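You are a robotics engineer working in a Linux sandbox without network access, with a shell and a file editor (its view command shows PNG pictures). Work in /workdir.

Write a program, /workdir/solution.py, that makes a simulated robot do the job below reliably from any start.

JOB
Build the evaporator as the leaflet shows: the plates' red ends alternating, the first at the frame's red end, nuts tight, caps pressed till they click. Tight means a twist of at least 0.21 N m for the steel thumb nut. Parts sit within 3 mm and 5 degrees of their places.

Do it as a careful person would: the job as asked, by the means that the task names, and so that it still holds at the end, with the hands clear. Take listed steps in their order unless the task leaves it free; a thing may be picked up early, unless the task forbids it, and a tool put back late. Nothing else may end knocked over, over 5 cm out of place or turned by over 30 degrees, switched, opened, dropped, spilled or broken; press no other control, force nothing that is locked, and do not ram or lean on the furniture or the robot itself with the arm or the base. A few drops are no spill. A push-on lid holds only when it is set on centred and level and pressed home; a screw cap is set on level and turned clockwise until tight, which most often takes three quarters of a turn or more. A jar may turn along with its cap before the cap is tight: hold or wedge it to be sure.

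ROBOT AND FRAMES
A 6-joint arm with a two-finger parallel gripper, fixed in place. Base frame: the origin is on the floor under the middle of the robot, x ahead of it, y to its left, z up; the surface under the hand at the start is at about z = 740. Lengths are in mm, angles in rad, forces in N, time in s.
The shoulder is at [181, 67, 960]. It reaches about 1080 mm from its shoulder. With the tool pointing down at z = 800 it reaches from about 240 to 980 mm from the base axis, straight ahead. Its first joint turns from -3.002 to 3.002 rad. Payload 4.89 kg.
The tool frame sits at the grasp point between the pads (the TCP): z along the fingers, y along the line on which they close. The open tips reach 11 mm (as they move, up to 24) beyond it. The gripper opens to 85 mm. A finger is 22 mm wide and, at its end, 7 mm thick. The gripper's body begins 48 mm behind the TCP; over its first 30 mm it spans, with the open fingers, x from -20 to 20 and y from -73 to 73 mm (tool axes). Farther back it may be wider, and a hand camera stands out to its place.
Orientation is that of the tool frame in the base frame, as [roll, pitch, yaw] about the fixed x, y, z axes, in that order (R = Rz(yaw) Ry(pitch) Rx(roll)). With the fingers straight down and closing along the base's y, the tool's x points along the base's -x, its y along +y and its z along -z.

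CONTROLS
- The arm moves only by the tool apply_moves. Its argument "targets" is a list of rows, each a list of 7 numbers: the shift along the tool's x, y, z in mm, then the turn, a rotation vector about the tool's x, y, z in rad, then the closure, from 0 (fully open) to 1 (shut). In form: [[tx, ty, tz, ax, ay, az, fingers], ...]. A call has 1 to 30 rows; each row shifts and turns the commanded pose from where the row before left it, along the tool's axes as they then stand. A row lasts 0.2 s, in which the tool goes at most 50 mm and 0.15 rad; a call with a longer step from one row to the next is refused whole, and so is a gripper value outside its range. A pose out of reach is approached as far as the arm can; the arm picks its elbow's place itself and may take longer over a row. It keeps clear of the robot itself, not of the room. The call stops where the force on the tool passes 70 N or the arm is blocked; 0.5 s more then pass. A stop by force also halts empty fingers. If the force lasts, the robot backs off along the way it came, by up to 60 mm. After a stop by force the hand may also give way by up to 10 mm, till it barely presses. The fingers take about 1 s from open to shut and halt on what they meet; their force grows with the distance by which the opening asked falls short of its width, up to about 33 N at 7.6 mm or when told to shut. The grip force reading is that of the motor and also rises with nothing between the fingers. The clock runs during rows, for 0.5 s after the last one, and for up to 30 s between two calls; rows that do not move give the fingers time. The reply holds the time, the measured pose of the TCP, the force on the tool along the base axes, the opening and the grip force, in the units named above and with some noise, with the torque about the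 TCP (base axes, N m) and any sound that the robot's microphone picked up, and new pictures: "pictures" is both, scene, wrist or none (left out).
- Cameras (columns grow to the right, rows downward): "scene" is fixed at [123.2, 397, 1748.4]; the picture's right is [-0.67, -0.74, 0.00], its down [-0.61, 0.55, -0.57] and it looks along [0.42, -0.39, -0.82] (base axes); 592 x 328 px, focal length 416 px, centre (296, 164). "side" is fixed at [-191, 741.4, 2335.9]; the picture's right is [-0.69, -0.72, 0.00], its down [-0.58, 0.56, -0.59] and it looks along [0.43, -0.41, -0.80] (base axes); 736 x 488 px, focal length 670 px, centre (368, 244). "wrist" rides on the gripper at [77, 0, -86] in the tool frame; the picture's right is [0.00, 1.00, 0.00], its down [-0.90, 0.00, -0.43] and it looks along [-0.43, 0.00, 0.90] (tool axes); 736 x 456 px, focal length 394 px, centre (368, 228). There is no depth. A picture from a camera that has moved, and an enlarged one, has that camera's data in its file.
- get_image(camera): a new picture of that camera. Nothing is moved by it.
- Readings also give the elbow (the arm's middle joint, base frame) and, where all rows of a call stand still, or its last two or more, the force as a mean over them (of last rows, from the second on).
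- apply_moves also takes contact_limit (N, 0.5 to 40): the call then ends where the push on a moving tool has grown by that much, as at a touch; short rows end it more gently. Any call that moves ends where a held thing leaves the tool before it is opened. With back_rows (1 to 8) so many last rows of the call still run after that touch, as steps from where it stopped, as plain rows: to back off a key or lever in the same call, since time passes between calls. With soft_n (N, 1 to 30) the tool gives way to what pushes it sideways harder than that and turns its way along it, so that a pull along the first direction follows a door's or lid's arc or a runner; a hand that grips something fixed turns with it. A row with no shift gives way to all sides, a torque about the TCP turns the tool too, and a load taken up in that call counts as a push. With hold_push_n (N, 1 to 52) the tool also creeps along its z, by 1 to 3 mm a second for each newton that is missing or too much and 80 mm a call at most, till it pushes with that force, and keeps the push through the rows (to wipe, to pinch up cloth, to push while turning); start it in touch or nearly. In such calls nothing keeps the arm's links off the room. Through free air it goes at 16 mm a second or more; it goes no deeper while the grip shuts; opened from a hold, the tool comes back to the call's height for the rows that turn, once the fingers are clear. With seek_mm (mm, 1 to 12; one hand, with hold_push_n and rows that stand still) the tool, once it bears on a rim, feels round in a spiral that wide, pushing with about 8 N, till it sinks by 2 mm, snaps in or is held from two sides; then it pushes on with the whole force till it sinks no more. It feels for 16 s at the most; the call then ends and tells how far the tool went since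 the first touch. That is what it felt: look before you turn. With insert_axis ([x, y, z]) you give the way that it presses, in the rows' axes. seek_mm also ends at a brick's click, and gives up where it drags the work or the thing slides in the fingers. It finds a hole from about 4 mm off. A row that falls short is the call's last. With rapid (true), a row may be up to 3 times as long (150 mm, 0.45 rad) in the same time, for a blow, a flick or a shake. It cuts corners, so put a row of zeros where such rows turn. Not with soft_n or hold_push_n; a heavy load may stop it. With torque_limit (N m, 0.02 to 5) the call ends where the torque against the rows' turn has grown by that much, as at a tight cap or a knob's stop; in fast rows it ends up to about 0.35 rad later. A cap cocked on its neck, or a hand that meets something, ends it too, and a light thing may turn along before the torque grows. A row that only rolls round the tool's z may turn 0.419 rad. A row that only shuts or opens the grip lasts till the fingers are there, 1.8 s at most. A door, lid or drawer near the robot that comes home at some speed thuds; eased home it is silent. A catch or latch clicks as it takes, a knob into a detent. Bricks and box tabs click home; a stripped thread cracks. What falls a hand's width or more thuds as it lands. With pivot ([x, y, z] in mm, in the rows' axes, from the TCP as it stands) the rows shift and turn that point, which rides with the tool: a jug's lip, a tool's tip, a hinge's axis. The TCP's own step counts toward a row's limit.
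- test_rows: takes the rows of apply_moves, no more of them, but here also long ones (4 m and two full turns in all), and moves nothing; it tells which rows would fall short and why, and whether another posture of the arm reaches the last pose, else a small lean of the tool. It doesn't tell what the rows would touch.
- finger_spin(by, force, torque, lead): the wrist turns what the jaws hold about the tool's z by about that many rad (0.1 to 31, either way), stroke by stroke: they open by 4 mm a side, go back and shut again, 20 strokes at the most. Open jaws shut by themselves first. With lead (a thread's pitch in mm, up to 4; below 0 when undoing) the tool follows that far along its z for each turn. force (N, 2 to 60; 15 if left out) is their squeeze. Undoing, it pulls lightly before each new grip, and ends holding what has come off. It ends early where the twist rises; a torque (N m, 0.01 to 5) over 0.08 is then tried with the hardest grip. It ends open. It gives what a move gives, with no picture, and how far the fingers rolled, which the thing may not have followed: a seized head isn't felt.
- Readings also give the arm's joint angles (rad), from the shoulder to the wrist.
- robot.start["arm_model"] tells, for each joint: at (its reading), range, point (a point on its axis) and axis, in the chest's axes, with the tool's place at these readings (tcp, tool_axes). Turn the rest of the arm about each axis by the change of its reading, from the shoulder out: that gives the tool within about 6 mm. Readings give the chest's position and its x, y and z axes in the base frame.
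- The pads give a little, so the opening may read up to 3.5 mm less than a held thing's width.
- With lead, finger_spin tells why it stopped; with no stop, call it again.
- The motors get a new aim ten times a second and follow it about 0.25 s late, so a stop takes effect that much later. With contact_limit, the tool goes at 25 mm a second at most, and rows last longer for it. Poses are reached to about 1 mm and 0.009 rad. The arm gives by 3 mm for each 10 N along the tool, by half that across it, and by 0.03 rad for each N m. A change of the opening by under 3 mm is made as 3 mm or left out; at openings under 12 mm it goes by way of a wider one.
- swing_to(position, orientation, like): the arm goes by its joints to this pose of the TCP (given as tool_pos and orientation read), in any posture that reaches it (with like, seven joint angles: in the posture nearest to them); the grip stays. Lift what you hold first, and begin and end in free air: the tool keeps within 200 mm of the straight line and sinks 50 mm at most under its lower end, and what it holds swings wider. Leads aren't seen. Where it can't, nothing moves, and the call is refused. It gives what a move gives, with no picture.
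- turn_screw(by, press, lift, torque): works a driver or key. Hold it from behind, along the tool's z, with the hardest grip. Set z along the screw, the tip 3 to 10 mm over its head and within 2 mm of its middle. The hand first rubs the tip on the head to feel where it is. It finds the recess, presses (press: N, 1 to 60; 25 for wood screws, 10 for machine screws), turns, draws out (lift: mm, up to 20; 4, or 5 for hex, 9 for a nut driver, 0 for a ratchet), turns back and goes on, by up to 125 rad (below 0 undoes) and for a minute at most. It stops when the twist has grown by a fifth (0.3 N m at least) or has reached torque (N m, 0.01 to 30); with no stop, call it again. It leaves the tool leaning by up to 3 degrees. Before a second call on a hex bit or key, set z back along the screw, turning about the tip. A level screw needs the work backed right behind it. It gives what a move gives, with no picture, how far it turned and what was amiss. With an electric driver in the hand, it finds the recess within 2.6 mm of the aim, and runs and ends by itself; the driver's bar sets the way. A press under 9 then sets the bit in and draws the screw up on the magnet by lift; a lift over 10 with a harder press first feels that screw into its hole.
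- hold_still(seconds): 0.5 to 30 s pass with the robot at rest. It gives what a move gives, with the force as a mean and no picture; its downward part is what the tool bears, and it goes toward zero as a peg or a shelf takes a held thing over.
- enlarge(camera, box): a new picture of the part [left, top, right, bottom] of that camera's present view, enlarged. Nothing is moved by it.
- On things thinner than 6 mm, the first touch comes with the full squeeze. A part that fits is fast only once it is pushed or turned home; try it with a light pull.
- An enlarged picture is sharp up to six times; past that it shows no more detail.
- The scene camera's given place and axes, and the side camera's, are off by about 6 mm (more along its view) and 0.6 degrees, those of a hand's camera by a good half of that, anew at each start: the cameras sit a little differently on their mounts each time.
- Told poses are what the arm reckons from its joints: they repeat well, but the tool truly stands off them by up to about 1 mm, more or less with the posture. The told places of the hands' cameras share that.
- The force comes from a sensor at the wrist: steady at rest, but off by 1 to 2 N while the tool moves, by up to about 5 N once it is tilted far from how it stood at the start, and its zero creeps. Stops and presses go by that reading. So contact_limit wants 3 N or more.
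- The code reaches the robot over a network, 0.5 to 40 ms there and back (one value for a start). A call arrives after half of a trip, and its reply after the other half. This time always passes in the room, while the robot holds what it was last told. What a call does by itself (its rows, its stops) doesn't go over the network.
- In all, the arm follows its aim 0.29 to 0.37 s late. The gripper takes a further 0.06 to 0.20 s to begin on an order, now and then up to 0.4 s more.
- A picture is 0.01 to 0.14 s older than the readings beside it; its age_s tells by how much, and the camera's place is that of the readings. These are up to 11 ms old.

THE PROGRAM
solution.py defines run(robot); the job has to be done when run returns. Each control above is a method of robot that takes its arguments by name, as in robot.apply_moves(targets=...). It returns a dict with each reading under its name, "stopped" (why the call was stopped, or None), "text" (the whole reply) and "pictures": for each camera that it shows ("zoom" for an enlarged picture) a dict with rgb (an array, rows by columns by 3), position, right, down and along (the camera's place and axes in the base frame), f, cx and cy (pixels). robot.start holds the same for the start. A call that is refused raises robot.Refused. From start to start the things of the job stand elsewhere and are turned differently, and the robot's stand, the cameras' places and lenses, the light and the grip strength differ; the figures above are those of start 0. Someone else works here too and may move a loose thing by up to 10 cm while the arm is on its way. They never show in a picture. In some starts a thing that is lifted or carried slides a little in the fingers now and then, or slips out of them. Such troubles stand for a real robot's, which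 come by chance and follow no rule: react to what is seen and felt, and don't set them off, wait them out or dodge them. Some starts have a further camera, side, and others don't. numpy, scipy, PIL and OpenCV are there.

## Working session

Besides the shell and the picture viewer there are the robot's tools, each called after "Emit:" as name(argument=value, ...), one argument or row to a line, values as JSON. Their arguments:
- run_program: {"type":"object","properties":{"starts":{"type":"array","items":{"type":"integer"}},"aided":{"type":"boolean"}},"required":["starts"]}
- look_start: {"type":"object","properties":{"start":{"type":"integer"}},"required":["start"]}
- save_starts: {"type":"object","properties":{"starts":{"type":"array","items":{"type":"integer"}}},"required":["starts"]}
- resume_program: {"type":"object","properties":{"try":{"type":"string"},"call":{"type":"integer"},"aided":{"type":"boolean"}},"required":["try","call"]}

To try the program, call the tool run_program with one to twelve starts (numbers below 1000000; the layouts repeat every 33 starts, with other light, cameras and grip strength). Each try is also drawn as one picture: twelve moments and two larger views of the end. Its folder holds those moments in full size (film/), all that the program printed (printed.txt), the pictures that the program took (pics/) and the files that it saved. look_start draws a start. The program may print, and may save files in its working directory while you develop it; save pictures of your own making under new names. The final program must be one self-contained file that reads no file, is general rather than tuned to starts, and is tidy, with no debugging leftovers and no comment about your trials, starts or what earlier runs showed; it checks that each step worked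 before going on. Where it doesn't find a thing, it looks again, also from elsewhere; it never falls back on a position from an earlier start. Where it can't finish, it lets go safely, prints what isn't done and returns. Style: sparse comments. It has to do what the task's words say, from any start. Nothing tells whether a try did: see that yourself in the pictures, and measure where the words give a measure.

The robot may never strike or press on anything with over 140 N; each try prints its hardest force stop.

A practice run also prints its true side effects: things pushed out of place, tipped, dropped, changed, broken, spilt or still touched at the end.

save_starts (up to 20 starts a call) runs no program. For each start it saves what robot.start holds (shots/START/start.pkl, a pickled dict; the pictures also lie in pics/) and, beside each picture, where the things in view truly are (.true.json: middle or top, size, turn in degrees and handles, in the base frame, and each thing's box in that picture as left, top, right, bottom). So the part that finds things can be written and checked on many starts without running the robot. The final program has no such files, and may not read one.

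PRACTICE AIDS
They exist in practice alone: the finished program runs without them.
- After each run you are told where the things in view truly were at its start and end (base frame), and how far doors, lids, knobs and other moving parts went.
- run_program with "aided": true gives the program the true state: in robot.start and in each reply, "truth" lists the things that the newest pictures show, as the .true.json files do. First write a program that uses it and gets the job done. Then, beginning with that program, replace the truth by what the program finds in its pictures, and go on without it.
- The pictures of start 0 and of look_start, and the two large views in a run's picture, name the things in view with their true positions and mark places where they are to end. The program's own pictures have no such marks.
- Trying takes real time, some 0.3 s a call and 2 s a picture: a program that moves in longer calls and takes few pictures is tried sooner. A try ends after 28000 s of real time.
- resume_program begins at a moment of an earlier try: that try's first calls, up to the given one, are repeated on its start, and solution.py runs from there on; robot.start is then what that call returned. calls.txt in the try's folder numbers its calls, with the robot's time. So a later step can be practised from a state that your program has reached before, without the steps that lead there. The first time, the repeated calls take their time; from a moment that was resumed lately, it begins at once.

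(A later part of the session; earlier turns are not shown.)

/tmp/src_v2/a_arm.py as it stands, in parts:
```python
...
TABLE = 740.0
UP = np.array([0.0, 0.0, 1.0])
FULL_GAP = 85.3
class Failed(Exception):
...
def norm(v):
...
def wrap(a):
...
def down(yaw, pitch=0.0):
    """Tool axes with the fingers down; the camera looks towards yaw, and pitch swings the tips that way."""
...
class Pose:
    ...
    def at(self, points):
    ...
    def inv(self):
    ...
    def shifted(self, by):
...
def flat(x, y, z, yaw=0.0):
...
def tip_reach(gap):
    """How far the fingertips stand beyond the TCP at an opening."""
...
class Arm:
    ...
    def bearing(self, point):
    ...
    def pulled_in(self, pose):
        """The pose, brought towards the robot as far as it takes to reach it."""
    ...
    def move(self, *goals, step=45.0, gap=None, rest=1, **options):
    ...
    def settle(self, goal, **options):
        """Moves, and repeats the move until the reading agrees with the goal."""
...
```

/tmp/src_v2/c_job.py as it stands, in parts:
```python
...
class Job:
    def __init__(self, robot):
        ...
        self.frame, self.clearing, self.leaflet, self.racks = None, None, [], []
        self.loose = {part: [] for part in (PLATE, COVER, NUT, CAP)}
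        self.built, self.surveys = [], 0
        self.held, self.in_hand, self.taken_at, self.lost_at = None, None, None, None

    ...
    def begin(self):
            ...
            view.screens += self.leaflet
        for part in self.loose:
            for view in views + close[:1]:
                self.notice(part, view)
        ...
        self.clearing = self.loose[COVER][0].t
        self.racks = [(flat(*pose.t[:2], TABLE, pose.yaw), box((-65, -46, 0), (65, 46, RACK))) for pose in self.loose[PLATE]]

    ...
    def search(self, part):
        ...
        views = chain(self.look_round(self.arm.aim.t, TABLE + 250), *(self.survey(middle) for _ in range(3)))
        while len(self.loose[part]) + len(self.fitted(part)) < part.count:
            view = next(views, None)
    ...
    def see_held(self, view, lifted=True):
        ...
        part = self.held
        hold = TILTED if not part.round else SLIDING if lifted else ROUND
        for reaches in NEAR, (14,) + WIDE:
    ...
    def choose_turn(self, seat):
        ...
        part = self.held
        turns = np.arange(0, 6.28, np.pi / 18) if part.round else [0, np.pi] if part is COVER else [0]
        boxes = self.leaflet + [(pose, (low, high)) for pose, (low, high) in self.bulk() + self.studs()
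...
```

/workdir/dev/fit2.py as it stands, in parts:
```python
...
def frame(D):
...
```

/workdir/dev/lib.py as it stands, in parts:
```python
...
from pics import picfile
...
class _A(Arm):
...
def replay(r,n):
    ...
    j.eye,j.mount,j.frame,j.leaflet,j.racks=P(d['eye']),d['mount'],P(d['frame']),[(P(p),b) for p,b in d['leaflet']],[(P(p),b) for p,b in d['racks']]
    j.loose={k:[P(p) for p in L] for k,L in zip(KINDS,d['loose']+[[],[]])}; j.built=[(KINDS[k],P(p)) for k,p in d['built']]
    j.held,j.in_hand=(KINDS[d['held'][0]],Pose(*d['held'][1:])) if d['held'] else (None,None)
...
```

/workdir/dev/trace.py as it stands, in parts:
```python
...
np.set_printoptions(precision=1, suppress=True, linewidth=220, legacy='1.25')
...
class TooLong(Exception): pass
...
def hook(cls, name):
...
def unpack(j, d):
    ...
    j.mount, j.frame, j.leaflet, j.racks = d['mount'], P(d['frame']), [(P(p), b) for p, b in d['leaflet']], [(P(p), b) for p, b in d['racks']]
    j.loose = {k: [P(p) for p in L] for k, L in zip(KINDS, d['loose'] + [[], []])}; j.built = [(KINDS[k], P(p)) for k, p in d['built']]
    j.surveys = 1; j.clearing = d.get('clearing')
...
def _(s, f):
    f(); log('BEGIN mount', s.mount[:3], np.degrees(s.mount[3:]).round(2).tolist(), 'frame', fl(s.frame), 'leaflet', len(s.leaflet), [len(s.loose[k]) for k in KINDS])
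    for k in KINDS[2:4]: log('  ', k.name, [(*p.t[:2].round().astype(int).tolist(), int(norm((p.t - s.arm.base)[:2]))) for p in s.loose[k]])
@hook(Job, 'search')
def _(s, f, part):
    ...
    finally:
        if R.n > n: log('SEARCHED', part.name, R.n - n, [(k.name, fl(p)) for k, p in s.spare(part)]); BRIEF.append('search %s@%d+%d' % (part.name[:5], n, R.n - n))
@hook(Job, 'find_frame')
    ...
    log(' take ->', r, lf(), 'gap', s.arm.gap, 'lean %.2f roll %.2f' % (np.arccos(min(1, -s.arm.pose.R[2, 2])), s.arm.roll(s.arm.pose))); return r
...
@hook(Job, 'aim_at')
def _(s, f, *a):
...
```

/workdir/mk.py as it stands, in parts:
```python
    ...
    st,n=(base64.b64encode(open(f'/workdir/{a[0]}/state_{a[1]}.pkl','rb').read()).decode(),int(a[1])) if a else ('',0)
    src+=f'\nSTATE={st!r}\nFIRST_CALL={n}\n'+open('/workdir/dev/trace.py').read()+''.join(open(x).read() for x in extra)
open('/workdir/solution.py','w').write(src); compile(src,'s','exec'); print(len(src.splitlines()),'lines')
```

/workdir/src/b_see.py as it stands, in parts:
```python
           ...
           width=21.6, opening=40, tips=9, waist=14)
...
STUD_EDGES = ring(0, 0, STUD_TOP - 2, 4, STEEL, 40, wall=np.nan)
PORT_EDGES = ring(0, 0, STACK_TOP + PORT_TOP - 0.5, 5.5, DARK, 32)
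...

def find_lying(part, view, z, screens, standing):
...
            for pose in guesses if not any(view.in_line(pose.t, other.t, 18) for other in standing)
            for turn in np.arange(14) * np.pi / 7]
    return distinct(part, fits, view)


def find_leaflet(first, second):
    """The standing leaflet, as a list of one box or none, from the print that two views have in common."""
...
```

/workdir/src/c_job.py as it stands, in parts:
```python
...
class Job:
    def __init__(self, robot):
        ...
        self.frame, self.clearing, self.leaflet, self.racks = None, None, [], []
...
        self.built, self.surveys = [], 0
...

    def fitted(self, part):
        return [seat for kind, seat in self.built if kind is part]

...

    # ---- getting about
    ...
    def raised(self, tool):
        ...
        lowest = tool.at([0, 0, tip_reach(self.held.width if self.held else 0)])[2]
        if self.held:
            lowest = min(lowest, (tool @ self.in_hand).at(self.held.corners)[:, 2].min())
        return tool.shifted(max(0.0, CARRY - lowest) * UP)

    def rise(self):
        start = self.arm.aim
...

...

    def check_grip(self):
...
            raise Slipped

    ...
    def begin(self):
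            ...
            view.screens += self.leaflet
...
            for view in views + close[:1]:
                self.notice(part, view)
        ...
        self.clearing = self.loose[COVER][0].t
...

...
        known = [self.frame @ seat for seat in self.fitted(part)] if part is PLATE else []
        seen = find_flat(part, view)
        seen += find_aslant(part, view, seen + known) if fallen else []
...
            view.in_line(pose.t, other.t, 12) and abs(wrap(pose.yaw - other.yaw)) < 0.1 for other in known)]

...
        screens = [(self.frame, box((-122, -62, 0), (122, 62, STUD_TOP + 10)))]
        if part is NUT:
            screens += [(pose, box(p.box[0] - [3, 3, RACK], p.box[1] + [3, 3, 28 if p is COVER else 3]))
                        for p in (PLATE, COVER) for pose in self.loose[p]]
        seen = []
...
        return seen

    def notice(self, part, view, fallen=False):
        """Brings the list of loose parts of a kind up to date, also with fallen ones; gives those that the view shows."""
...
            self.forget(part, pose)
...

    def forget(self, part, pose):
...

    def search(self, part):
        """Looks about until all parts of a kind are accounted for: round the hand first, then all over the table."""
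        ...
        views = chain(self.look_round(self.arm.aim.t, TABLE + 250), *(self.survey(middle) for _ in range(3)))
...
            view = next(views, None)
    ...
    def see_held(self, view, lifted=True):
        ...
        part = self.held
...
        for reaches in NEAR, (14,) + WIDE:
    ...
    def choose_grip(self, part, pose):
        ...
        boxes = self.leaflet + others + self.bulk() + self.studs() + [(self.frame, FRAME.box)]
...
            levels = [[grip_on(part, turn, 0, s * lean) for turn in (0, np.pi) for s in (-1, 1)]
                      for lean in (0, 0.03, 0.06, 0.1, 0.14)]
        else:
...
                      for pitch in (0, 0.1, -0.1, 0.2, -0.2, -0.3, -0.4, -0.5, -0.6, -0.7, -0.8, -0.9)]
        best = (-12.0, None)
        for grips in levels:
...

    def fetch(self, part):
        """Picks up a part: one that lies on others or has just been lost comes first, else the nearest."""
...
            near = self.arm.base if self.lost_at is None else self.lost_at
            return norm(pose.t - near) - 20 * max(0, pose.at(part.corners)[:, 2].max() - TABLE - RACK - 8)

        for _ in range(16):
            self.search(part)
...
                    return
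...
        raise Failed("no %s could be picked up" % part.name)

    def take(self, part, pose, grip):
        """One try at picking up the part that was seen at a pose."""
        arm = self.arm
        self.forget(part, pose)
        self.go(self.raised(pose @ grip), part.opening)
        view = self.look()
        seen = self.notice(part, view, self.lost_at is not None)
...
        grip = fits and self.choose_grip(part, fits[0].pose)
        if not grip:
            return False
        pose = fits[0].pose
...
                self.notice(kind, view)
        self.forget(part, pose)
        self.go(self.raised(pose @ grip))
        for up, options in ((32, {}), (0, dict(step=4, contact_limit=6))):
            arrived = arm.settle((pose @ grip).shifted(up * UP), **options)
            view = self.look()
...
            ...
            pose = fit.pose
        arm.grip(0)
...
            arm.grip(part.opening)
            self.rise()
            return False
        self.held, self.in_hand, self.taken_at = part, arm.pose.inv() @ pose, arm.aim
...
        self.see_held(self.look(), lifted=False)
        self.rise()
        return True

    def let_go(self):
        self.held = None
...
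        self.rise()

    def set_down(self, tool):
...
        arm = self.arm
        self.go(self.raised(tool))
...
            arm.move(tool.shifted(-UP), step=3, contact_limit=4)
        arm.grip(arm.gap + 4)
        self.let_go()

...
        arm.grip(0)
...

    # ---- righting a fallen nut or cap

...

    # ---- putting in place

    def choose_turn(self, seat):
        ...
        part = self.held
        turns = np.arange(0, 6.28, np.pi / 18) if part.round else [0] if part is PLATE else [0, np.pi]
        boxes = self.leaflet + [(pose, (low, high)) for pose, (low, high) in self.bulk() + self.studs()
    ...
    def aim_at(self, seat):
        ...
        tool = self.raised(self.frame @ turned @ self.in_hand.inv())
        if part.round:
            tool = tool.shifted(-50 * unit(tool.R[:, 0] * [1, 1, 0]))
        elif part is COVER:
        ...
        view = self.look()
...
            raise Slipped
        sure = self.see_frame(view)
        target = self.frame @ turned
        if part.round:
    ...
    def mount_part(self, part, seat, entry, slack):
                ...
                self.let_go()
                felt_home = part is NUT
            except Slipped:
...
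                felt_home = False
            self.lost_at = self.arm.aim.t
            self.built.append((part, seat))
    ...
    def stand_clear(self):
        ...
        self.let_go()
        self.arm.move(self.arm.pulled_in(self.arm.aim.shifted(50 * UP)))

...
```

View /workdir/m1.png

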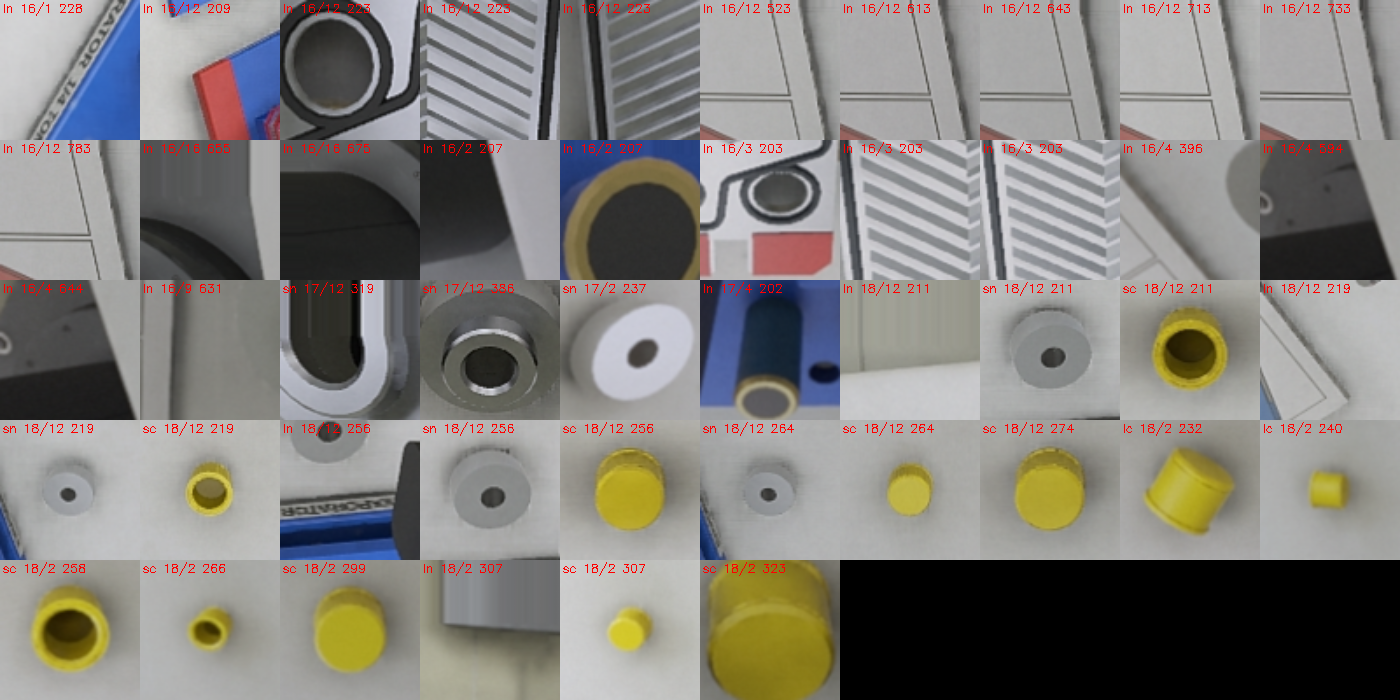

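```bash
cd /workdir && python - <<'E'
def rep(a,b):
    global s
    assert s.count(a)==1,(s.count(a),a); s=s.replace(a,b)
def between(a,b,new):
    global s
    i=s.index(a); j=s.index(b,i); s=s[:i]+new+s[j:]
s=open('src/b_see.py').read()
between('LYING = {','STUD_EDGES','''LYING_NUT = Part("lying nut", roller(13.6, 5, ANY), (28, 20, 28), LEVEL, width=15, opening=36, tips=6, waist=14)
LYING_CAP = Part("lying cap", roller(10.6, 8.8, YELLOW), (22, 18, 22), LEVEL, width=18, opening=36, tips=4, waist=11)
FAMILY = {part: kinds for kinds in [(PLATE,), (COVER,), (NUT, LYING_NUT), (CAP, LYING_CAP)] for part in kinds}
''')
between('def find_lying','def find_leaflet','''def find_lying(part, view, z, screens, standing):
    guesses = guess_caps(view, z) if part is LYING_CAP else guess_nuts(view, z, screens, True)
    fits = [Fit(part.edges, pose @ flat(0, 0, 0, turn) @ Pose([0, 2, 0]), view, LEVEL, WIDE[1:], screens)
            for pose in guesses if not any(view.in_line(pose.t, other.t, 18) for other in standing)
            for turn in np.arange(14) * np.pi / 7]
    return distinct(part, fits, view)


''')
open('src/b_see.py','w').write(s)

s=open('src/c_job.py').read()
rep('self.loose = {part: [] for part in (PLATE, COVER, NUT, CAP)}','self.loose = {part: [] for part in FAMILY}')
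rep('self.held, self.in_hand, self.taken_at, self.lost_at = None, None, None, None','self.held, self.in_hand, self.inverted, self.taken_at, self.lost_at = None, None, False, None, None')
rep('''        return [seat for kind, seat in self.built if kind is part]
''','''        return [seat for kind, seat in self.built if kind is part]

    def spare(self, part):
        return [(kind, pose) for kind in FAMILY[part] for pose in self.loose[kind]]
''')
rep('''        for part in self.loose:
            for view in views + close[:1]:''','''        for part in PLATE, COVER, NUT, CAP:
            for view in views + close[:1]:''')
between('        self.racks = [(flat','    def search','''        for pose in self.loose[PLATE]:
            bars = [box((x - 7, -42, 0), (x + 7, 42, RACK)) for x in (-55, 55)]
            if sum(apart(pose, other) < 100 for other in self.loose[PLATE]) < 3:
                bars.append(box((-50, -12, 0), (50, 12, RACK - 3)))
            self.racks += [(flat(*pose.t[:2], TABLE, pose.yaw), bar) for bar in bars]

    def plates_in(self, view, part, fallen):
        known = [self.frame @ seat for seat in self.fitted(part)] if part is PLATE else []
        seen = find_flat(part, view)
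        seen += find_aslant(part, view, seen + known) if fallen else []
        return [(part, pose) for pose in seen if not any(
            view.in_line(pose.t, other.t, 12) and abs(wrap(pose.yaw - other.yaw)) < 0.1 for other in known)]

    def small_parts_in(self, view, part, lying, fallen):
        """The loose nuts or caps in a view; fallen ones may lie on their side, and on the pressure plate too."""
        screens = [(self.frame, box((-122, -62, 0), (122, 62, STUD_TOP + 10)))]
        if part is NUT:
            screens += [(pose, box(p.box[0] - [3, 3, RACK], p.box[1] + [3, 3, 28 if p is COVER else 3]))
                        for p in (PLATE, COVER) for pose in self.loose[p]]
        seen = []
        for z, hidden in [(0, screens), (STACK_TOP + COVER_TOP, self.bulk() + self.studs())][:1 + fallen]:
            standing = find_round(part, view, TABLE + z, hidden)
            tipped = find_lying(lying, view, TABLE + z, hidden, standing) if fallen else []
            seen += [(kind, pose) for kind, poses in ((part, standing), (lying, tipped)) for pose in poses
                     if not z or (np.abs(self.frame.inv().at(pose.t)[:2]) < (105, 57)).all()]
        return seen

    def notice(self, part, view, fallen=False):
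        """Brings the list of loose parts of a kind up to date, also with fallen ones; gives those that the view shows."""
        finder = self.plates_in if part in (PLATE, COVER) else self.small_parts_in
        seen = finder(view, *FAMILY[part], fallen or part in (LYING_NUT, LYING_CAP))
        for _, pose in seen:
            self.forget(part, pose)
        for kind, pose in seen:
            self.loose[kind].append(pose)
        return [pose for kind, pose in seen if kind is part]

    def forget(self, part, pose):
        for kind in FAMILY[part]:
            self.loose[kind] = [other for other in self.loose[kind] if apart(other, pose) > part.span]

''')
rep('while len(self.loose[part]) + len(self.fitted(part)) < part.count:','while len(self.spare(part)) + len(self.fitted(part)) < part.count:')
rep('hold = TILTED if not part.round else SLIDING if lifted else ROUND','hold = SLIDING if lifted and part.round else part.hold')
between('        if part.round:\n            boxes += [rack','        best = (-12.0','''        if part in (PLATE, COVER):
            levels = [[grip_on(part, turn, 0, s * lean) for turn in (0, np.pi) for s in (-1, 1)]
                      for lean in (0, 0.03, 0.06, 0.1, 0.14)]
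        else:
            boxes += [rack for rack in self.racks if apart(rack[0], pose) < 200]
            levels = [[grip_on(part, turn, pitch) for turn in np.arange(0, 6.28, 0.131 if part.round else np.pi)]
                      for pitch in (0, 0.1, -0.1, 0.2, -0.2, -0.3, -0.4, -0.5, -0.6, -0.7, -0.8, -0.9)]
''')
between('    def fetch','    # ---- righting','''    def fetch(self, part):
        """Picks up a part: one that lies on others or has just been lost comes first, else the nearest."""
        def order(item):
            kind, pose = item
            near = self.arm.base if self.lost_at is None else self.lost_at
            return norm(pose.t - near) - 20 * max(0, pose.at(part.corners)[:, 2].max() - TABLE - RACK - 8)

        for _ in range(16):
            self.search(part)
            grips = ((kind, pose, self.choose_grip(kind, pose)) for kind, pose in sorted(self.spare(part), key=order))
            choice = next((choice for choice in grips if choice[2]), None)
            if choice is None:
                self.loose.update({kind: [] for kind in FAMILY[part]})
            elif self.take(*choice):
                if self.held is part and not self.inverted:
                    return
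                self.stand_up(part)
        raise Failed("no %s could be picked up" % part.name)

    def take(self, part, pose, grip):
        """One try at picking up the part that was seen at a pose."""
        arm = self.arm
        self.forget(part, pose)
        self.go(self.raised(pose @ grip), part.opening)
        view = self.look()
        seen = self.notice(part, view, self.lost_at is not None)
        fits = [Fit(part.edges, p, view, part.hold) for p in seen + [pose] if apart(p, pose) < part.span]
        fits = [fit for fit in fits if fit.good(0.75 if part in (PLATE, COVER) else 0.6)]
        grip = fits and self.choose_grip(part, fits[0].pose)
        if not grip:
            return False
        pose = fits[0].pose
        for kind in NUT, CAP:
            if kind not in FAMILY[part]:
                self.notice(kind, view)
        self.forget(part, pose)
        self.go(self.raised(pose @ grip))
        for up, options in ((32, {}), (0, dict(step=4, contact_limit=6))):
            arrived = arm.settle((pose @ grip).shifted(up * UP), **options)
            view = self.look()
            fit = Fit(part.edges, pose, view, part.hold)
            if not arrived or not fit.good() or apart(fit.pose, pose) > (6 if up else 2.5):
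                self.rise()
                return False
            pose = fit.pose
        arm.grip(0)
        if not self.fits_grip(part):
            arm.grip(part.opening)
            self.rise()
            return False
        self.held, self.in_hand, self.taken_at = part, arm.pose.inv() @ pose, arm.aim
        self.inverted = part.round and upside_down(part, pose, view)
        self.see_held(self.look(), lifted=False)
        self.rise()
        return True

    def let_go(self):
        self.held = None
        self.arm.grip(min(self.arm.gap + 12, FULL_GAP))
        self.rise()

    def set_down(self, tool):
        """Lowers what is held until it touches, and lets go of it."""
        arm = self.arm
        self.go(self.raised(tool))
        if arm.settle(tool.shifted(25 * UP), step=15, contact_limit=8):
            arm.move(tool.shifted(-UP), step=3, contact_limit=4)
        arm.grip(arm.gap + 4)
        self.let_go()

    def put_aside(self):
        """Sets down whatever is still between the fingers: a plate where it lay, a nut or cap on the clear spot."""
        arm, part, self.held = self.arm, self.held, None
        arm.grip(0)
        if arm.gap < 4:
            return self.let_go()
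        self.rise()
        upright = Pose([0, 0, 2 + tip_reach(arm.gap)], down(0))
        self.set_down(self.taken_at if part in (PLATE, COVER) else self.clear_spot() @ upright)

''')
rep('''    def check_grip(self):
        if self.held and not -4.5 < self.arm.gap - self.held.width < 2.5:
''','''    def fits_grip(self, part):
        return -4.5 < self.arm.gap - part.width < 2.5

    def check_grip(self):
        if self.held and not self.fits_grip(self.held):
''')
between('        arm.grip(0)\n        if abs(arm.gap - part.width) > 3:','    # ---- putting in place','''        arm.grip(0)
        if self.fits_grip(part):
            arm.move(first.shifted(25 * UP), last.shifted(25 * UP), step=15)
        if self.fits_grip(part):
            arm.settle(last.shifted(6 * UP))
            arm.move(last.shifted(-UP), step=1.5, contact_limit=4)
        tipped = self.fits_grip(part)
        arm.grip(part.width + 4)
        arm.grip(part.opening)
        return tipped

    def stand_up(self, part):
        """Takes the fallen nut or cap that is held to the clear spot, and there tips it onto an end."""
        spot, lying = self.clear_spot(), self.held is not part
        seat = self.choose_turn(self.frame.inv() @ spot @ flat(0, 0, 0, np.pi / 2))
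        self.set_down(self.frame @ seat @ self.in_hand.inv())
        self.go(self.raised(Pose(spot.t, down(spot.yaw))), part.opening)
        if lying or self.tip_over(part, spot, False):
            self.tip_over(part, spot, True)
        self.rise()
        self.lost_at = spot.t
        self.loose[part].append(spot)

''')
rep('else [0, np.pi] if part is COVER else [0]','else [0] if part is PLATE else [0, np.pi]')
rep('''        self.see_held(view)
        sure = self.see_frame(view)
        target''','''        if not self.see_held(view) and part.round:
            raise Slipped
        sure = self.see_frame(view)
        target''')
rep('''                felt_home = part is NUT
            except Slipped:
                felt_home = False
            self.let_go()
''','''                self.let_go()
                felt_home = part is NUT
            except Slipped:
                self.put_aside()
                felt_home = False
''')
between('        if self.held:\n            with suppress','        self.arm.move(self.arm.pulled_in(self.arm.aim.shifted(50','''        if self.held:
            with suppress(Failed):
                self.put_aside()
        self.let_go()
''')
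open('src/c_job.py','w').write(s)

s=open('dev/trace.py').read()
rep('KINDS = [PLATE, COVER, NUT, CAP]','KINDS = [PLATE, COVER, NUT, CAP, LYING_NUT, LYING_CAP]')
rep("for k in KINDS[2:]: log","for k in KINDS[2:4]: log")
rep("j.loose = {k: [P(p) for p in L] for k, L in zip(KINDS, d['loose'])}","j.loose = {k: [P(p) for p in L] for k, L in zip(KINDS, d['loose'] + [[], []])}")
rep("[fl(p) for p in s.loose[part]])","[(k.name, fl(p)) for k, p in s.spare(part)])")
rep("@hook(Job, 'aim_at')","""@hook(Job, 'stand_up')
def _(s, f, part): log('STAND UP', s.held.name); BRIEF.append('standup %s@%d' % (s.held.name, R.n)); f()
@hook(Job, 'tip_over')
def _(s, f, *a): r = f(); log('  tip', a[2], r); return r
@hook(Job, 'put_aside')
def _(s, f): f(); log('PUT ASIDE at', s.arm.pose.t)
@hook(Job, 'aim_at')""")
open('dev/trace.py','w').write(s)
s=open('dev/lib.py').read()
rep('KINDS=[PLATE,COVER,NUT,CAP]','KINDS=[PLATE,COVER,NUT,CAP,LYING_NUT,LYING_CAP]')
rep("zip(KINDS,d['loose'])","zip(KINDS,d['loose']+[[],[]])")
open('dev/lib.py','w').write(s)
E
cat > dev/x2.py <<'E'

def _run(robot):
    j = Job(robot); arm = j.arm; j.begin(); rng = np.random.default_rng(int(abs(j.frame.t[0])))
    j.fetch(COVER); j.place(flat(0, 0, BED), STUD_TOP, 4); j.let_go()
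    for part in (NUT, NUT, NUT, CAP, CAP, CAP):
        for n in range(4):
            try:
                j.fetch(part); break
            except Slipped:
                j.put_aside(); j.lost_at = arm.aim.t
        home = j.taken_at if j.lost_at is None else home
        s = rng.uniform(0, 0.65); t = home.t + s * (j.frame.t - home.t)
        t[2] = CARRY + 25
        j.go(Pose(t, down(arm.bearing(t) + rng.uniform(-1, 1), rng.uniform(0.0, 0.8))))
        j.held = None; arm.grip(45); log('DROPPED', part.name, arm.pose.t); BRIEF.append('|drop@%d' % R.n); j.lost_at = arm.aim.t
        for n in range(4):
            try:
                j.fetch(part); j.set_down(home); break
            except Slipped:
                j.put_aside(); j.lost_at = arm.aim.t
        j.lost_at = None; j.loose[part].append(flat(*home.at([0, 0, 15])[:2], TABLE))
E
python mk.py dev/x2.py
```

```text
1448 lines
```

```bash
cd /workdir && sed -i 's/home = j.taken_at if j.lost_at is None else home/home = j.taken_at/' dev/x2.py && python mk.py dev/x2.py
```

```text
1448 lines
```

Emit:
run_program(
  starts=[1,3,9,16],
)

```text
start 1: the program ran to its end; ended at 368 s after 232 calls; force stops 0; side effects: none; picture: runs/019_start1/film.png
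truly, at the start (base frame, mm): evaporator frame middle [447.0, -580.0, 780.0], turned -138.0 degrees; channel plate middle [485.0, -210.0, 756.0], turned -135.0 degrees; channel plate middle [120.0, -614.0, 756.0], turned -137.0 degrees; channel plate middle [543.0, -270.0, 756.0], turned -136.0 degrees; channel plate middle [179.0, -673.0, 756.0], turned -138.0 degrees; channel plate middle [600.0, -330.0, 756.0], turned -135.0 degrees; channel plate middle [237.0, -733.0, 756.0], turned -137.0 degrees; channel plate middle [658.0, -389.0, 756.0], turned -136.0 degrees; channel plate middle [295.0, -792.0, 756.0], turned -138.0 degrees; blue pressure plate middle [315.0, -475.0, 756.0], turned 62.0 degrees; steel thumb nut middle [605.0, -99.0, 748.0], turned 99.0 degrees; steel thumb nut middle [657.0, -179.0, 748.0], turned 173.0 degrees; steel thumb nut middle [719.0, -220.0, 748.0], turned 28.0 degrees; steel thumb nut middle [788.0, -267.0, 748.0], turned 114.0 degrees; yellow port cap middle [-9.0, -739.0, 749.0], turned -94.0 degrees; yellow port cap middle [9.0, -687.0, 749.0], turned 134.0 degrees
truly, at the end (base frame, mm): evaporator frame middle [447.0, -580.0, 780.0], turned -138.0 degrees; channel plate middle [485.0, -210.0, 756.0], turned -135.0 degrees; channel plate middle [120.0, -614.0, 756.0], turned -137.0 degrees; channel plate middle [540.0, -268.0, 756.0], turned -138.0 degrees; channel plate middle [179.0, -673.0, 756.0], turned -138.0 degrees; channel plate middle [610.0, -338.0, 756.0], turned -128.0 degrees; channel plate middle [237.0, -733.0, 756.0], turned -137.0 degrees; channel plate middle [658.0, -390.0, 756.0], turned -135.0 degrees; channel plate middle [295.0, -792.0, 756.0], turned -138.0 degrees; blue pressure plate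 middle [447.0, -580.0, 780.0], turned 42.0 degrees; steel thumb nut middle [569.0, -303.0, 753.0], turned 54.0 degrees; steel thumb nut middle [546.0, -322.0, 748.0], turned 176.0 degrees; steel thumb nut middle [719.0, -220.0, 748.0], turned 28.0 degrees; steel thumb nut middle [788.0, -267.0, 748.0], turned 114.0 degrees; yellow port cap middle [-9.0, -739.0, 749.0], turned -94.0 degrees; yellow port cap middle [9.0, -687.0, 749.0], turned 134.0 degrees
", line 1425, in run
    try: _run(R)
         ~~~~^^^
  File "solution.py", line 1445, in _run
    j.fetch(part); j.set_down(home); break
    ~~~~~~~^^^^^^
  File "solution.py", line 981, in fetch
    raise Failed("no %s could be picked up" % part.name)
<run_path>.Failed: no nut could be picked up

232 miss press@37 search press@37+2 |drop@75 search nut@75+9 |drop@115 search nut@115+2 miss nut@125 miss lying@138 miss nut@146 search nut@146+2 miss nut@156 miss lying@158 miss nut@170 miss lying@178 miss nut@187 miss lying@189 miss nut@197 miss lying@199 miss nut@208 miss lying@210 miss nut@219 miss lying@221 search nut@221+2 miss nut@232

start 3: the program ran to its end; ended at 820 s after 530 calls; force stops 0; side effects: none; picture: runs/019_start3/film.png
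truly, at the start (base frame, mm): evaporator frame middle [522.0, -605.0, 780.0], turned -138.0 degrees; channel plate middle [518.0, -261.0, 756.0], turned -124.0 degrees; channel plate middle [172.0, -618.0, 756.0], turned -135.0 degrees; channel plate middle [585.0, -309.0, 756.0], turned -125.0 degrees; channel plate middle [232.0, -676.0, 756.0], turned -136.0 degrees; channel plate middle [653.0, -358.0, 756.0], turned -124.0 degrees; channel plate middle [291.0, -734.0, 756.0], turned -135.0 degrees; channel plate middle [720.0, -406.0, 756.0], turned -125.0 degrees; channel plate middle [351.0, -791.0, 756.0], turned -136.0 degrees; blue pressure plate middle [395.0, -482.0, 756.0], turned -126.0 degrees; steel thumb nut middle [735.0, -207.0, 748.0], turned 125.0 degrees; steel thumb nut middle [921.0, -257.0, 748.0], turned 107.0 degrees; steel thumb nut middle [795.0, -245.0, 748.0], turned -72.0 degrees; steel thumb nut middle [877.0, -483.0, 748.0], turned -134.0 degrees; yellow port cap middle [144.0, -863.0, 749.0], turned -160.0 degrees; yellow port cap middle [205.0, -831.0, 749.0], turned -116.0 degrees
truly, at the end (base frame, mm): evaporator frame middle [522.0, -606.0, 780.0], turned -138.0 degrees; channel plate middle [517.0, -260.0, 756.0], turned -123.0 degrees; channel plate middle [172.0, -618.0, 756.0], turned -135.0 degrees; channel plate middle [579.0, -318.0, 756.0], turned -121.0 degrees; channel plate middle [232.0, -676.0, 756.0], turned -136.0 degrees; channel plate middle [651.0, -356.0, 756.0], turned -127.0 degrees; channel plate middle [291.0, -734.0, 756.0], turned -135.0 degrees; channel plate middle [722.0, -407.0, 756.0], turned -122.0 degrees; channel plate middle [351.0, -792.0, 756.0], turned -137.0 degrees; blue pressure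 plate middle [522.0, -606.0, 780.0], turned -138.0 degrees; steel thumb nut middle [602.0, -206.0, 754.0], turned -162.0 degrees; steel thumb nut middle [921.0, -257.0, 748.0], turned 107.0 degrees; steel thumb nut middle [737.0, -209.0, 748.0], turned -69.0 degrees; steel thumb nut middle [877.0, -483.0, 748.0], turned -134.0 degrees; yellow port cap middle [144.0, -863.0, 749.0], turned -160.0 degrees; yellow port cap middle [378.0, -705.0, 749.0], turned 27.0 degrees
", line 1425, in run
    try: _run(R)
         ~~~~^^^
  File "solution.py", line 1445, in _run
    j.fetch(part); j.set_down(home); break
    ~~~~~~~^^^^^^
  File "solution.py", line 981, in fetch
    raise Failed("no %s could be picked up" % part.name)
<run_path>.Failed: no cap could be picked up

530 |drop@65 search nut@65+2 standup lying nut@77 standup nut@110 |drop@169 search nut@169+4 miss nut@179 search nut@179+4 miss nut@192 miss nut@202 search nut@202+2 standup nut@217 miss lying@273 miss lying@275 |drop@292 search nut@292+4 |drop@330 search cap@330+4 miss cap@343 search cap@343+4 miss cap@356 search cap@356+4 miss cap@369 search cap@369+4 miss cap@381 search cap@381+4 miss cap@394 search cap@394+4 miss cap@407 search cap@407+4 miss cap@419 search cap@419+2 miss cap@430 search cap@430+4 miss cap@442 search cap@442+4 miss cap@455 search cap@455+4 miss cap@467 search cap@467+4 miss cap@480 search cap@480+4 miss cap@493 search cap@493+4 miss cap@506 search cap@506+4 miss cap@518 search cap@518+4 miss cap@530

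start 9: the program ran to its end; ended at 247 s after 133 calls; force stops 0; side effects: none; picture: runs/019_start9/film.png
truly, at the start (base frame, mm): evaporator frame middle [632.0, -413.0, 780.0], turned -127.0 degrees; channel plate middle [685.0, -61.0, 756.0], turned -141.0 degrees; channel plate middle [272.0, -449.0, 756.0], turned -134.0 degrees; channel plate middle [736.0, -126.0, 756.0], turned -142.0 degrees; channel plate middle [332.0, -506.0, 756.0], turned -135.0 degrees; channel plate middle [787.0, -192.0, 756.0], turned -141.0 degrees; channel plate middle [392.0, -563.0, 756.0], turned -134.0 degrees; channel plate middle [838.0, -257.0, 756.0], turned -142.0 degrees; channel plate middle [453.0, -621.0, 756.0], turned -135.0 degrees; blue pressure plate middle [512.0, -285.0, 756.0], turned -142.0 degrees; steel thumb nut middle [902.0, 58.0, 748.0], turned 140.0 degrees; steel thumb nut middle [829.0, 49.0, 748.0], turned -8.0 degrees; steel thumb nut middle [909.0, -12.0, 748.0], turned -46.0 degrees; steel thumb nut middle [890.0, -100.0, 748.0], turned 3.0 degrees; yellow port cap middle [156.0, -578.0, 749.0], turned -64.0 degrees; yellow port cap middle [255.0, -675.0, 749.0], turned -131.0 degrees
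truly, at the end (base frame, mm): evaporator frame middle [632.0, -413.0, 780.0], turned -127.0 degrees; channel plate middle [685.0, -61.0, 756.0], turned -141.0 degrees; channel plate middle [272.0, -449.0, 756.0], turned -134.0 degrees; channel plate middle [736.0, -126.0, 756.0], turned -142.0 degrees; channel plate middle [332.0, -506.0, 756.0], turned -135.0 degrees; channel plate middle [787.0, -192.0, 756.0], turned -140.0 degrees; channel plate middle [392.0, -563.0, 756.0], turned -134.0 degrees; channel plate middle [838.0, -257.0, 756.0], turned -142.0 degrees; channel plate middle [453.0, -621.0, 756.0], turned -135.0 degrees; blue pressure plate middle [631.0, -413.0, 780.0], turned 52.0 degrees; steel thumb nut middle [902.0, 58.0, 748.0], turned 140.0 degrees; steel thumb nut middle [729.0, -249.0, 765.0], turned 116.0 degrees; steel thumb nut middle [909.0, -12.0, 748.0], turned -46.0 degrees; steel thumb nut middle [780.0, -183.0, 765.0], turned 170.0 degrees; yellow port cap middle [156.0, -578.0, 749.0], turned -64.0 degrees; yellow port cap middle [255.0, -675.0, 749.0], turned -131.0 degrees
(Pose([*spot[:2], z], down(bearing + turn, pitch)), FULL_GAP)
    ~~~~~~~^^^^^^^^^^^^^^^^^^^^^^^^^^^^^^^^^^^^^^^^^^^^^^^^^^^^^^^^^^^^^
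  File "solution.py", line 751, in go
    raise Failed("the arm did not get through: %s" % arm.read["stopped"])
<run_path>.Failed: the arm did not get through: None

133 seek@49 miss nut@59 search nut@59+2 |drop@74 search nut@74+4 |drop@112 search nut@112+11 miss lying@125 search nut@125+8

start 16: the program ran to its end; ended at 472 s after 322 calls; force stops 0; side effects: none; picture: runs/019_start16/film.png
truly, at the start (base frame, mm): evaporator frame middle [627.0, -544.0, 780.0], turned -130.0 degrees; channel plate middle [651.0, -219.0, 756.0], turned -133.0 degrees; channel plate middle [284.0, -615.0, 756.0], turned -128.0 degrees; channel plate middle [709.0, -278.0, 756.0], turned -134.0 degrees; channel plate middle [350.0, -666.0, 756.0], turned -129.0 degrees; channel plate middle [768.0, -336.0, 756.0], turned -133.0 degrees; channel plate middle [416.0, -716.0, 756.0], turned -128.0 degrees; channel plate middle [827.0, -395.0, 756.0], turned -134.0 degrees; channel plate middle [482.0, -766.0, 756.0], turned -129.0 degrees; blue pressure plate middle [485.0, -454.0, 756.0], turned -141.0 degrees; steel thumb nut middle [826.0, -184.0, 748.0], turned -92.0 degrees; steel thumb nut middle [883.0, -127.0, 748.0], turned -8.0 degrees; steel thumb nut middle [901.0, -242.0, 748.0], turned -37.0 degrees; steel thumb nut middle [955.0, -201.0, 748.0], turned -110.0 degrees; yellow port cap middle [213.0, -909.0, 749.0], turned 144.0 degrees; yellow port cap middle [273.0, -899.0, 749.0], turned 144.0 degrees
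truly, at the end (base frame, mm): evaporator frame middle [627.0, -544.0, 780.0], turned -130.0 degrees; channel plate middle [644.0, -214.0, 756.0], turned -124.0 degrees; channel plate middle [284.0, -615.0, 756.0], turned -128.0 degrees; channel plate middle [709.0, -278.0, 756.0], turned -134.0 degrees; channel plate middle [350.0, -666.0, 756.0], turned -129.0 degrees; channel plate middle [768.0, -337.0, 756.0], turned -133.0 degrees; channel plate middle [416.0, -716.0, 756.0], turned -128.0 degrees; channel plate middle [827.0, -395.0, 756.0], turned -134.0 degrees; channel plate middle [482.0, -766.0, 756.0], turned -129.0 degrees; blue pressure plate middle [626.0, -544.0, 780.0], turned -130.0 degrees; steel thumb nut middle [734.0, -392.0, 765.0], turned 165.0 degrees; steel thumb nut middle [827.0, -184.0, 748.0], turned -16.0 degrees; steel thumb nut middle [746.0, -340.0, 765.0], turned -90.0 degrees; steel thumb nut middle [955.0, -201.0, 748.0], turned -110.0 degrees; yellow port cap middle [211.0, -910.0, 749.0], turned 140.0 degrees; yellow port cap middle [235.0, -917.0, 750.0], turned 123.0 degrees
(Pose([*spot[:2], z], down(bearing + turn, pitch)), FULL_GAP)
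    ~~~~~~~^^^^^^^^^^^^^^^^^^^^^^^^^^^^^^^^^^^^^^^^^^^^^^^^^^^^^^^^^^^^^
  File "solution.py", line 751, in go
    raise Failed("the arm did not get through: %s" % arm.read["stopped"])
<run_path>.Failed: the arm did not get through: None

322 |drop@76 search nut@76+2 |drop@114 |drop@145 search nut@145+2 miss lying@149 search nut@149+2 miss lying@153 miss lying@160 miss lying@168 miss lying@170 miss lying@172 miss lying@174 miss lying@176 miss lying@178 |drop@219 search cap@219+2 |drop@258 search cap@258+2 |drop@293 search cap@293+29
```

```bash
cd /workdir && for s in 9 16; do grep -B4 "Traceback" runs/019_start$s/log.txt | cut -c1-420; done; echo; sed -n '/^\[330/,/^\[369/p' runs/019_start3/log.txt | cut -c1-200; echo; sed -n '/^\[65 /,/^\[292/p' runs/019_start3/log.txt | cut -c1-200; python dev/pics.py 019_start3:338,343 019_start1:125,138 019_start16:295,297
```

```text
[123 212.2s]  take lying nut [ 642.2 -343.5  802. ] y-57.4 tilt0.0
[125 217.4s]  take -> False share 0.25 n 11 firm 0 z 802.0 gap 36.4 lean 0.90 roll 0.13
[133 246.7s]    ! {} [-23.9, -504.4, 1059.5] F [0.0, 0.5, -0.6] gap 85.2  {'out of reach, approached as far as the arm can': "row 17 (row 17: the arm would meet the robot's body; short by 23.0 mm and 0.035 rad)"}
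[133 246.7s] SEARCHED nut 8 [('nut', '[908.6 -11.1 740. ] y0.0 tilt0.0'), ('nut', '[902.6  59.3 740. ] y0.0 tilt0.0'), ('lying nut', '[ 840.8 -391.4  740. ] y-38.5 tilt0.0')]
[133 246.7s] Traceback (most recent call last):
[293 429.9s]    ! {} [318.9, -821.4, 875.4] F [-0.4, -0.2, 0.4] gap 45.6  {'heard': 'thud'}
[293 429.9s] DROPPED cap [ 318.9 -821.4  875.4]
[322 471.8s]    ! {} [-35.7, -533.8, 1060.1] F [-0.1, 0.2, 0.2] gap 85.1  {'out of reach, approached as far as the arm can': "row 2 (row 2: the arm would meet the robot's body; short by 40.0 mm and 0.07 rad)"}
[322 471.8s] SEARCHED cap 29 [('cap', '[ 213.6 -908.7  740. ] y0.0 tilt0.0'), ('cap', '[ 442.9 -959.1  740. ] y0.0 tilt0.0'), ('lying cap', '[ 138.1 -930.   740. ] y93.7 tilt0.0')]
[322 471.8s] Traceback (most recent call last):

[330 539.2s]    ! {} [371.0, -713.6, 875.1] F [0.5, 0.4, -0.4] gap 44.8  {'heard': 'thud'}
[330 539.2s] DROPPED cap [ 371.  -713.6  875.1]
[334 544.4s] SEARCHED cap 4 [('cap', '[ 228.8 -945.8  740. ] y-0.0 tilt0.0'), ('cap', '[ 144.2 -862.9  740. ] y0.0 tilt0.0'), ('cap', '[ 190.7 -887.4  740. ] y0.0 tilt0.0'), ('cap', '[ 378.9 -704.7  7
[334 544.4s]  take cap [ 378.9 -704.7  740. ] y0.0 tilt0.0
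[341 555.5s]    ! {'contact_limit': 6} [380.3, -712.3, 779.0] F [-0.7, -2.3, 0.7] gap 40.3 stopped in row 9: the force on the tool changed by as much a {}
[343 557.5s]  take -> False share 0.88 n 42 firm 19 z 740.0 gap 40.3 lean 0.50 roll -0.11
[347 562.7s] SEARCHED cap 4 [('cap', '[ 228.8 -945.8  740. ] y-0.0 tilt0.0'), ('cap', '[ 143.9 -863.   740. ] y0.0 tilt0.0'), ('cap', '[ 190.5 -887.5  740. ] y0.0 tilt0.0'), ('cap', '[ 378.8 -704.6  7
[347 562.7s]  take cap [ 378.8 -704.6  740. ] y0.0 tilt0.0
[354 574.0s]    ! {'contact_limit': 6} [380.9, -711.5, 778.9] F [-0.9, -2.8, 0.2] gap 39.9 stopped in row 10: the force on the tool changed by as much  {}
[356 576.0s]  take -> False share 0.85 n 41 firm 18 z 740.0 gap 39.9 lean 0.50 roll -0.21
[360 581.1s] SEARCHED cap 4 [('cap', '[ 228.8 -945.8  740. ] y-0.0 tilt0.0'), ('cap', '[ 144.2 -863.1  740. ] y-0.0 tilt0.0'), ('cap', '[ 190.8 -887.8  740. ] y0.0 tilt0.0'), ('cap', '[ 378.9 -704.6  
[360 581.1s]  take cap [ 378.9 -704.6  740. ] y0.0 tilt0.0
[367 592.6s]    ! {'contact_limit': 6} [381.2, -711.3, 779.0] F [-1.0, -2.8, 0.3] gap 40.3 stopped in row 10: the force on the tool changed by as much  {}
[369 594.6s]  take -> False share 0.83 n 40 firm 17 z 740.0 gap 39.9 lean 0.50 roll -0.21

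[65 86.8s]    ! {} [625.7, -412.0, 874.5] F [1.1, 1.5, -0.1] gap 45.6  {'heard': 'thud'}
[65 86.8s] DROPPED nut [ 625.7 -412.   874.5]
[67 88.8s] SEARCHED nut 2 [('nut', '[ 795.8 -245.5  740. ] y-0.0 tilt0.0'), ('nut', '[ 877.5 -483.3  740. ] y0.0 tilt0.0'), ('nut', '[ 922.2 -257.1  740. ] y0.0 tilt0.0'), ('lying nut', '[ 609.  -477.
[67 88.8s]  take lying nut [ 609.  -477.6  740. ] y53.1 tilt0.0
[76 103.8s]    held False share 1.00 n 10 firm 0 z 739.7 moved [0.0, 0.0, 0.0] [0. 0. 0.] gap 14.8
[77 105.8s]  take -> True share 1.00 n 10 firm 0 z 739.7 gap 14.8 lean 0.00 roll 1.33
[77 105.8s] STAND UP lying nut
[80 115.9s]    ! {'contact_limit': 4} [377.7, -465.6, 769.3] F [-0.1, -0.5, 0.7] gap 14.8 stopped in row 10: the force on the tool changed by as much  {}
[99 147.9s]   tip True True
[100 149.8s]  take nut [ 377.6 -465.1  740. ] y-138.5 tilt0.0
[109 163.0s]    held False share 0.57 n 20 firm 7 z 739.4 moved [0.0, 0.0, 0.0] [0. 0. 0.] gap 28.1
[110 165.1s]  take -> True share 0.57 n 20 firm 7 z 739.4 gap 28.1 lean 0.00 roll -0.04
[110 165.1s] STAND UP nut
[113 173.2s]    ! {'contact_limit': 4} [377.7, -465.2, 765.8] F [0.3, -0.6, 0.8] gap 28.1 stopped in row 10: the force on the tool changed by as much  {}
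[125 196.8s]   tip False True
[136 216.1s]    ! {'contact_limit': 4} [384.4, -458.8, 766.9] F [1.3, -1.2, -0.5] gap 28.1 stopped in row 6: the force on the tool changed by as much a {}
[138 218.7s]   tip True True
[139 220.6s]  take nut [ 377.6 -465.1  740. ] y-138.5 tilt0.0
[149 234.3s]    held True share 1.00 n 35 firm 11 z 739.8 moved [0.19, -0.27, -0.0] [ 0. -0. -0.] gap 28.1
[150 236.3s]  take -> True share 1.00 n 35 firm 11 z 739.8 gap 28.1 lean 0.00 roll -0.04
[156 251.6s]  take nut [ 735.5 -207.5  740. ] y0.0 tilt0.0
[166 261.1s]    held True share 1.00 n 36 firm 12 z 739.7 moved [0.3, -0.36, 0.0] [-0. -0.  0.] gap 28.1
[167 263.1s]  take -> True share 1.00 n 36 firm 12 z 739.7 gap 28.1 lean 0.00 roll 0.03
[169 267.1s]    ! {} [728.0, -223.3, 874.9] F [0.2, 1.0, 0.8] gap 44.8  {'heard': 'thud'}
[169 267.1s] DROPPED nut [ 728.  -223.3  874.9]
[173 275.5s] SEARCHED nut 4 [('nut', '[ 877.5 -483.3  740. ] y0.0 tilt0.0'), ('nut', '[ 921.5 -257.   740. ] y0.0 tilt0.0'), ('nut', '[ 796.7 -245.2  740. ] y-0.0 tilt0.0'), ('nut', '[ 769.  -253.8  7
[173 275.5s]  take nut [ 769.  -253.8  740. ] y-0.0 tilt0.0
[179 287.5s]  take -> False share 0.53 n 17 firm 6 z 740.0 gap 45.6 lean 0.00 roll -0.78
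[183 295.4s] SEARCHED nut 4 [('nut', '[ 877.5 -483.3  740. ] y0.0 tilt0.0'), ('nut', '[ 921.6 -256.9  740. ] y-0.0 tilt0.0'), ('nut', '[ 796.9 -245.2  740. ] y-0.0 tilt0.0'), ('nut', '[ 768.7 -253.5  
[183 295.4s]  take nut [ 768.7 -253.5  740. ] y-0.0 tilt0.0
[192 311.0s]  take -> False share 0.59 n 19 firm 7 z 740.0 gap 46.4 lean 0.00 roll -0.79
[192 311.0s]  take nut [ 796.9 -245.2  740. ] y-0.0 tilt0.0
[200 323.1s]    ! {'contact_limit': 6} [796.9, -245.4, 771.5] F [0.9, -0.4, 1.7] gap 46.4 stopped in row 10: the force on the tool changed by as much  {}
[202 325.1s]  take -> False share 1.00 n 32 firm 12 z 740.0 gap 46.4 lean 0.00 roll 0.02
[204 326.6s] SEARCHED nut 2 [('nut', '[ 877.5 -483.3  740. ] y0.0 tilt0.0'), ('nut', '[ 921.6 -256.9  740. ] y-0.0 tilt0.0'), ('nut', '[ 797. -245.  740.] y-0.0 tilt0.0'), ('nut', '[ 766. -255.  740.]
[204 326.6s]  take nut [ 766. -255.  740.] y-0.0 tilt0.0
[216 343.6s]    held True share 0.64 n 23 firm 8 z 739.7 moved [0.8, -0.63, -0.0] [0. 0. 0.] gap 28.1
[217 345.6s]  take -> True share 0.64 n 23 firm 8 z 739.7 gap 28.1 lean 0.00 roll -0.66
[217 345.6s] STAND UP nut
[235 383.1s]   tip False True
[245 402.0s]   tip True True
[246 403.9s]  take nut [ 377.6 -465.1  740. ] y-138.5 tilt0.0
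[259 420.3s]    held True share 1.00 n 35 firm 11 z 739.7 moved [0.21, -0.42, -0.0] [ 0. -0. -0.] gap 28.1
[260 422.4s]  take -> True share 1.00 n 35 firm 11 z 739.7 gap 28.1 lean 0.00 roll -0.04
[268 437.9s]    ! {'contact_limit': 4} [736.8, -208.3, 765.9] F [0.7, -0.1, 0.3] gap 28.1 stopped in row 10: the force on the tool changed by as much  {}
[271 442.6s]  take lying nut [ 461.4 -210.   740. ] y-34.3 tilt0.0
[273 445.0s]  take -> False share 0.02 n 1 firm 0 z 740.0 gap 35.7 lean 0.00 roll -0.19
[273 445.0s]  take lying nut [ 596.4 -373.1  740. ] y60.0 tilt0.0
[275 451.5s]  take -> False share 0.52 n 23 firm 11 z 740.0 gap 35.7 lean 0.80 roll -1.57
[275 451.5s]  take nut [ 735.9 -207.9  740. ] y0.0 tilt0.0
[289 470.4s]    held True share 1.00 n 35 firm 11 z 739.9 moved [-0.21, -1.28, -0.0] [ 0. -0.  0.] gap 28.1
[290 472.5s]  take -> True share 1.00 n 35 firm 11 z 739.9 gap 28.1 lean 0.00 roll 0.03
[292 476.1s]    ! {} [730.6, -219.9, 875.4] F [1.3, 0.5, -0.4] gap 44.8  {'heard': 'thud'}
```

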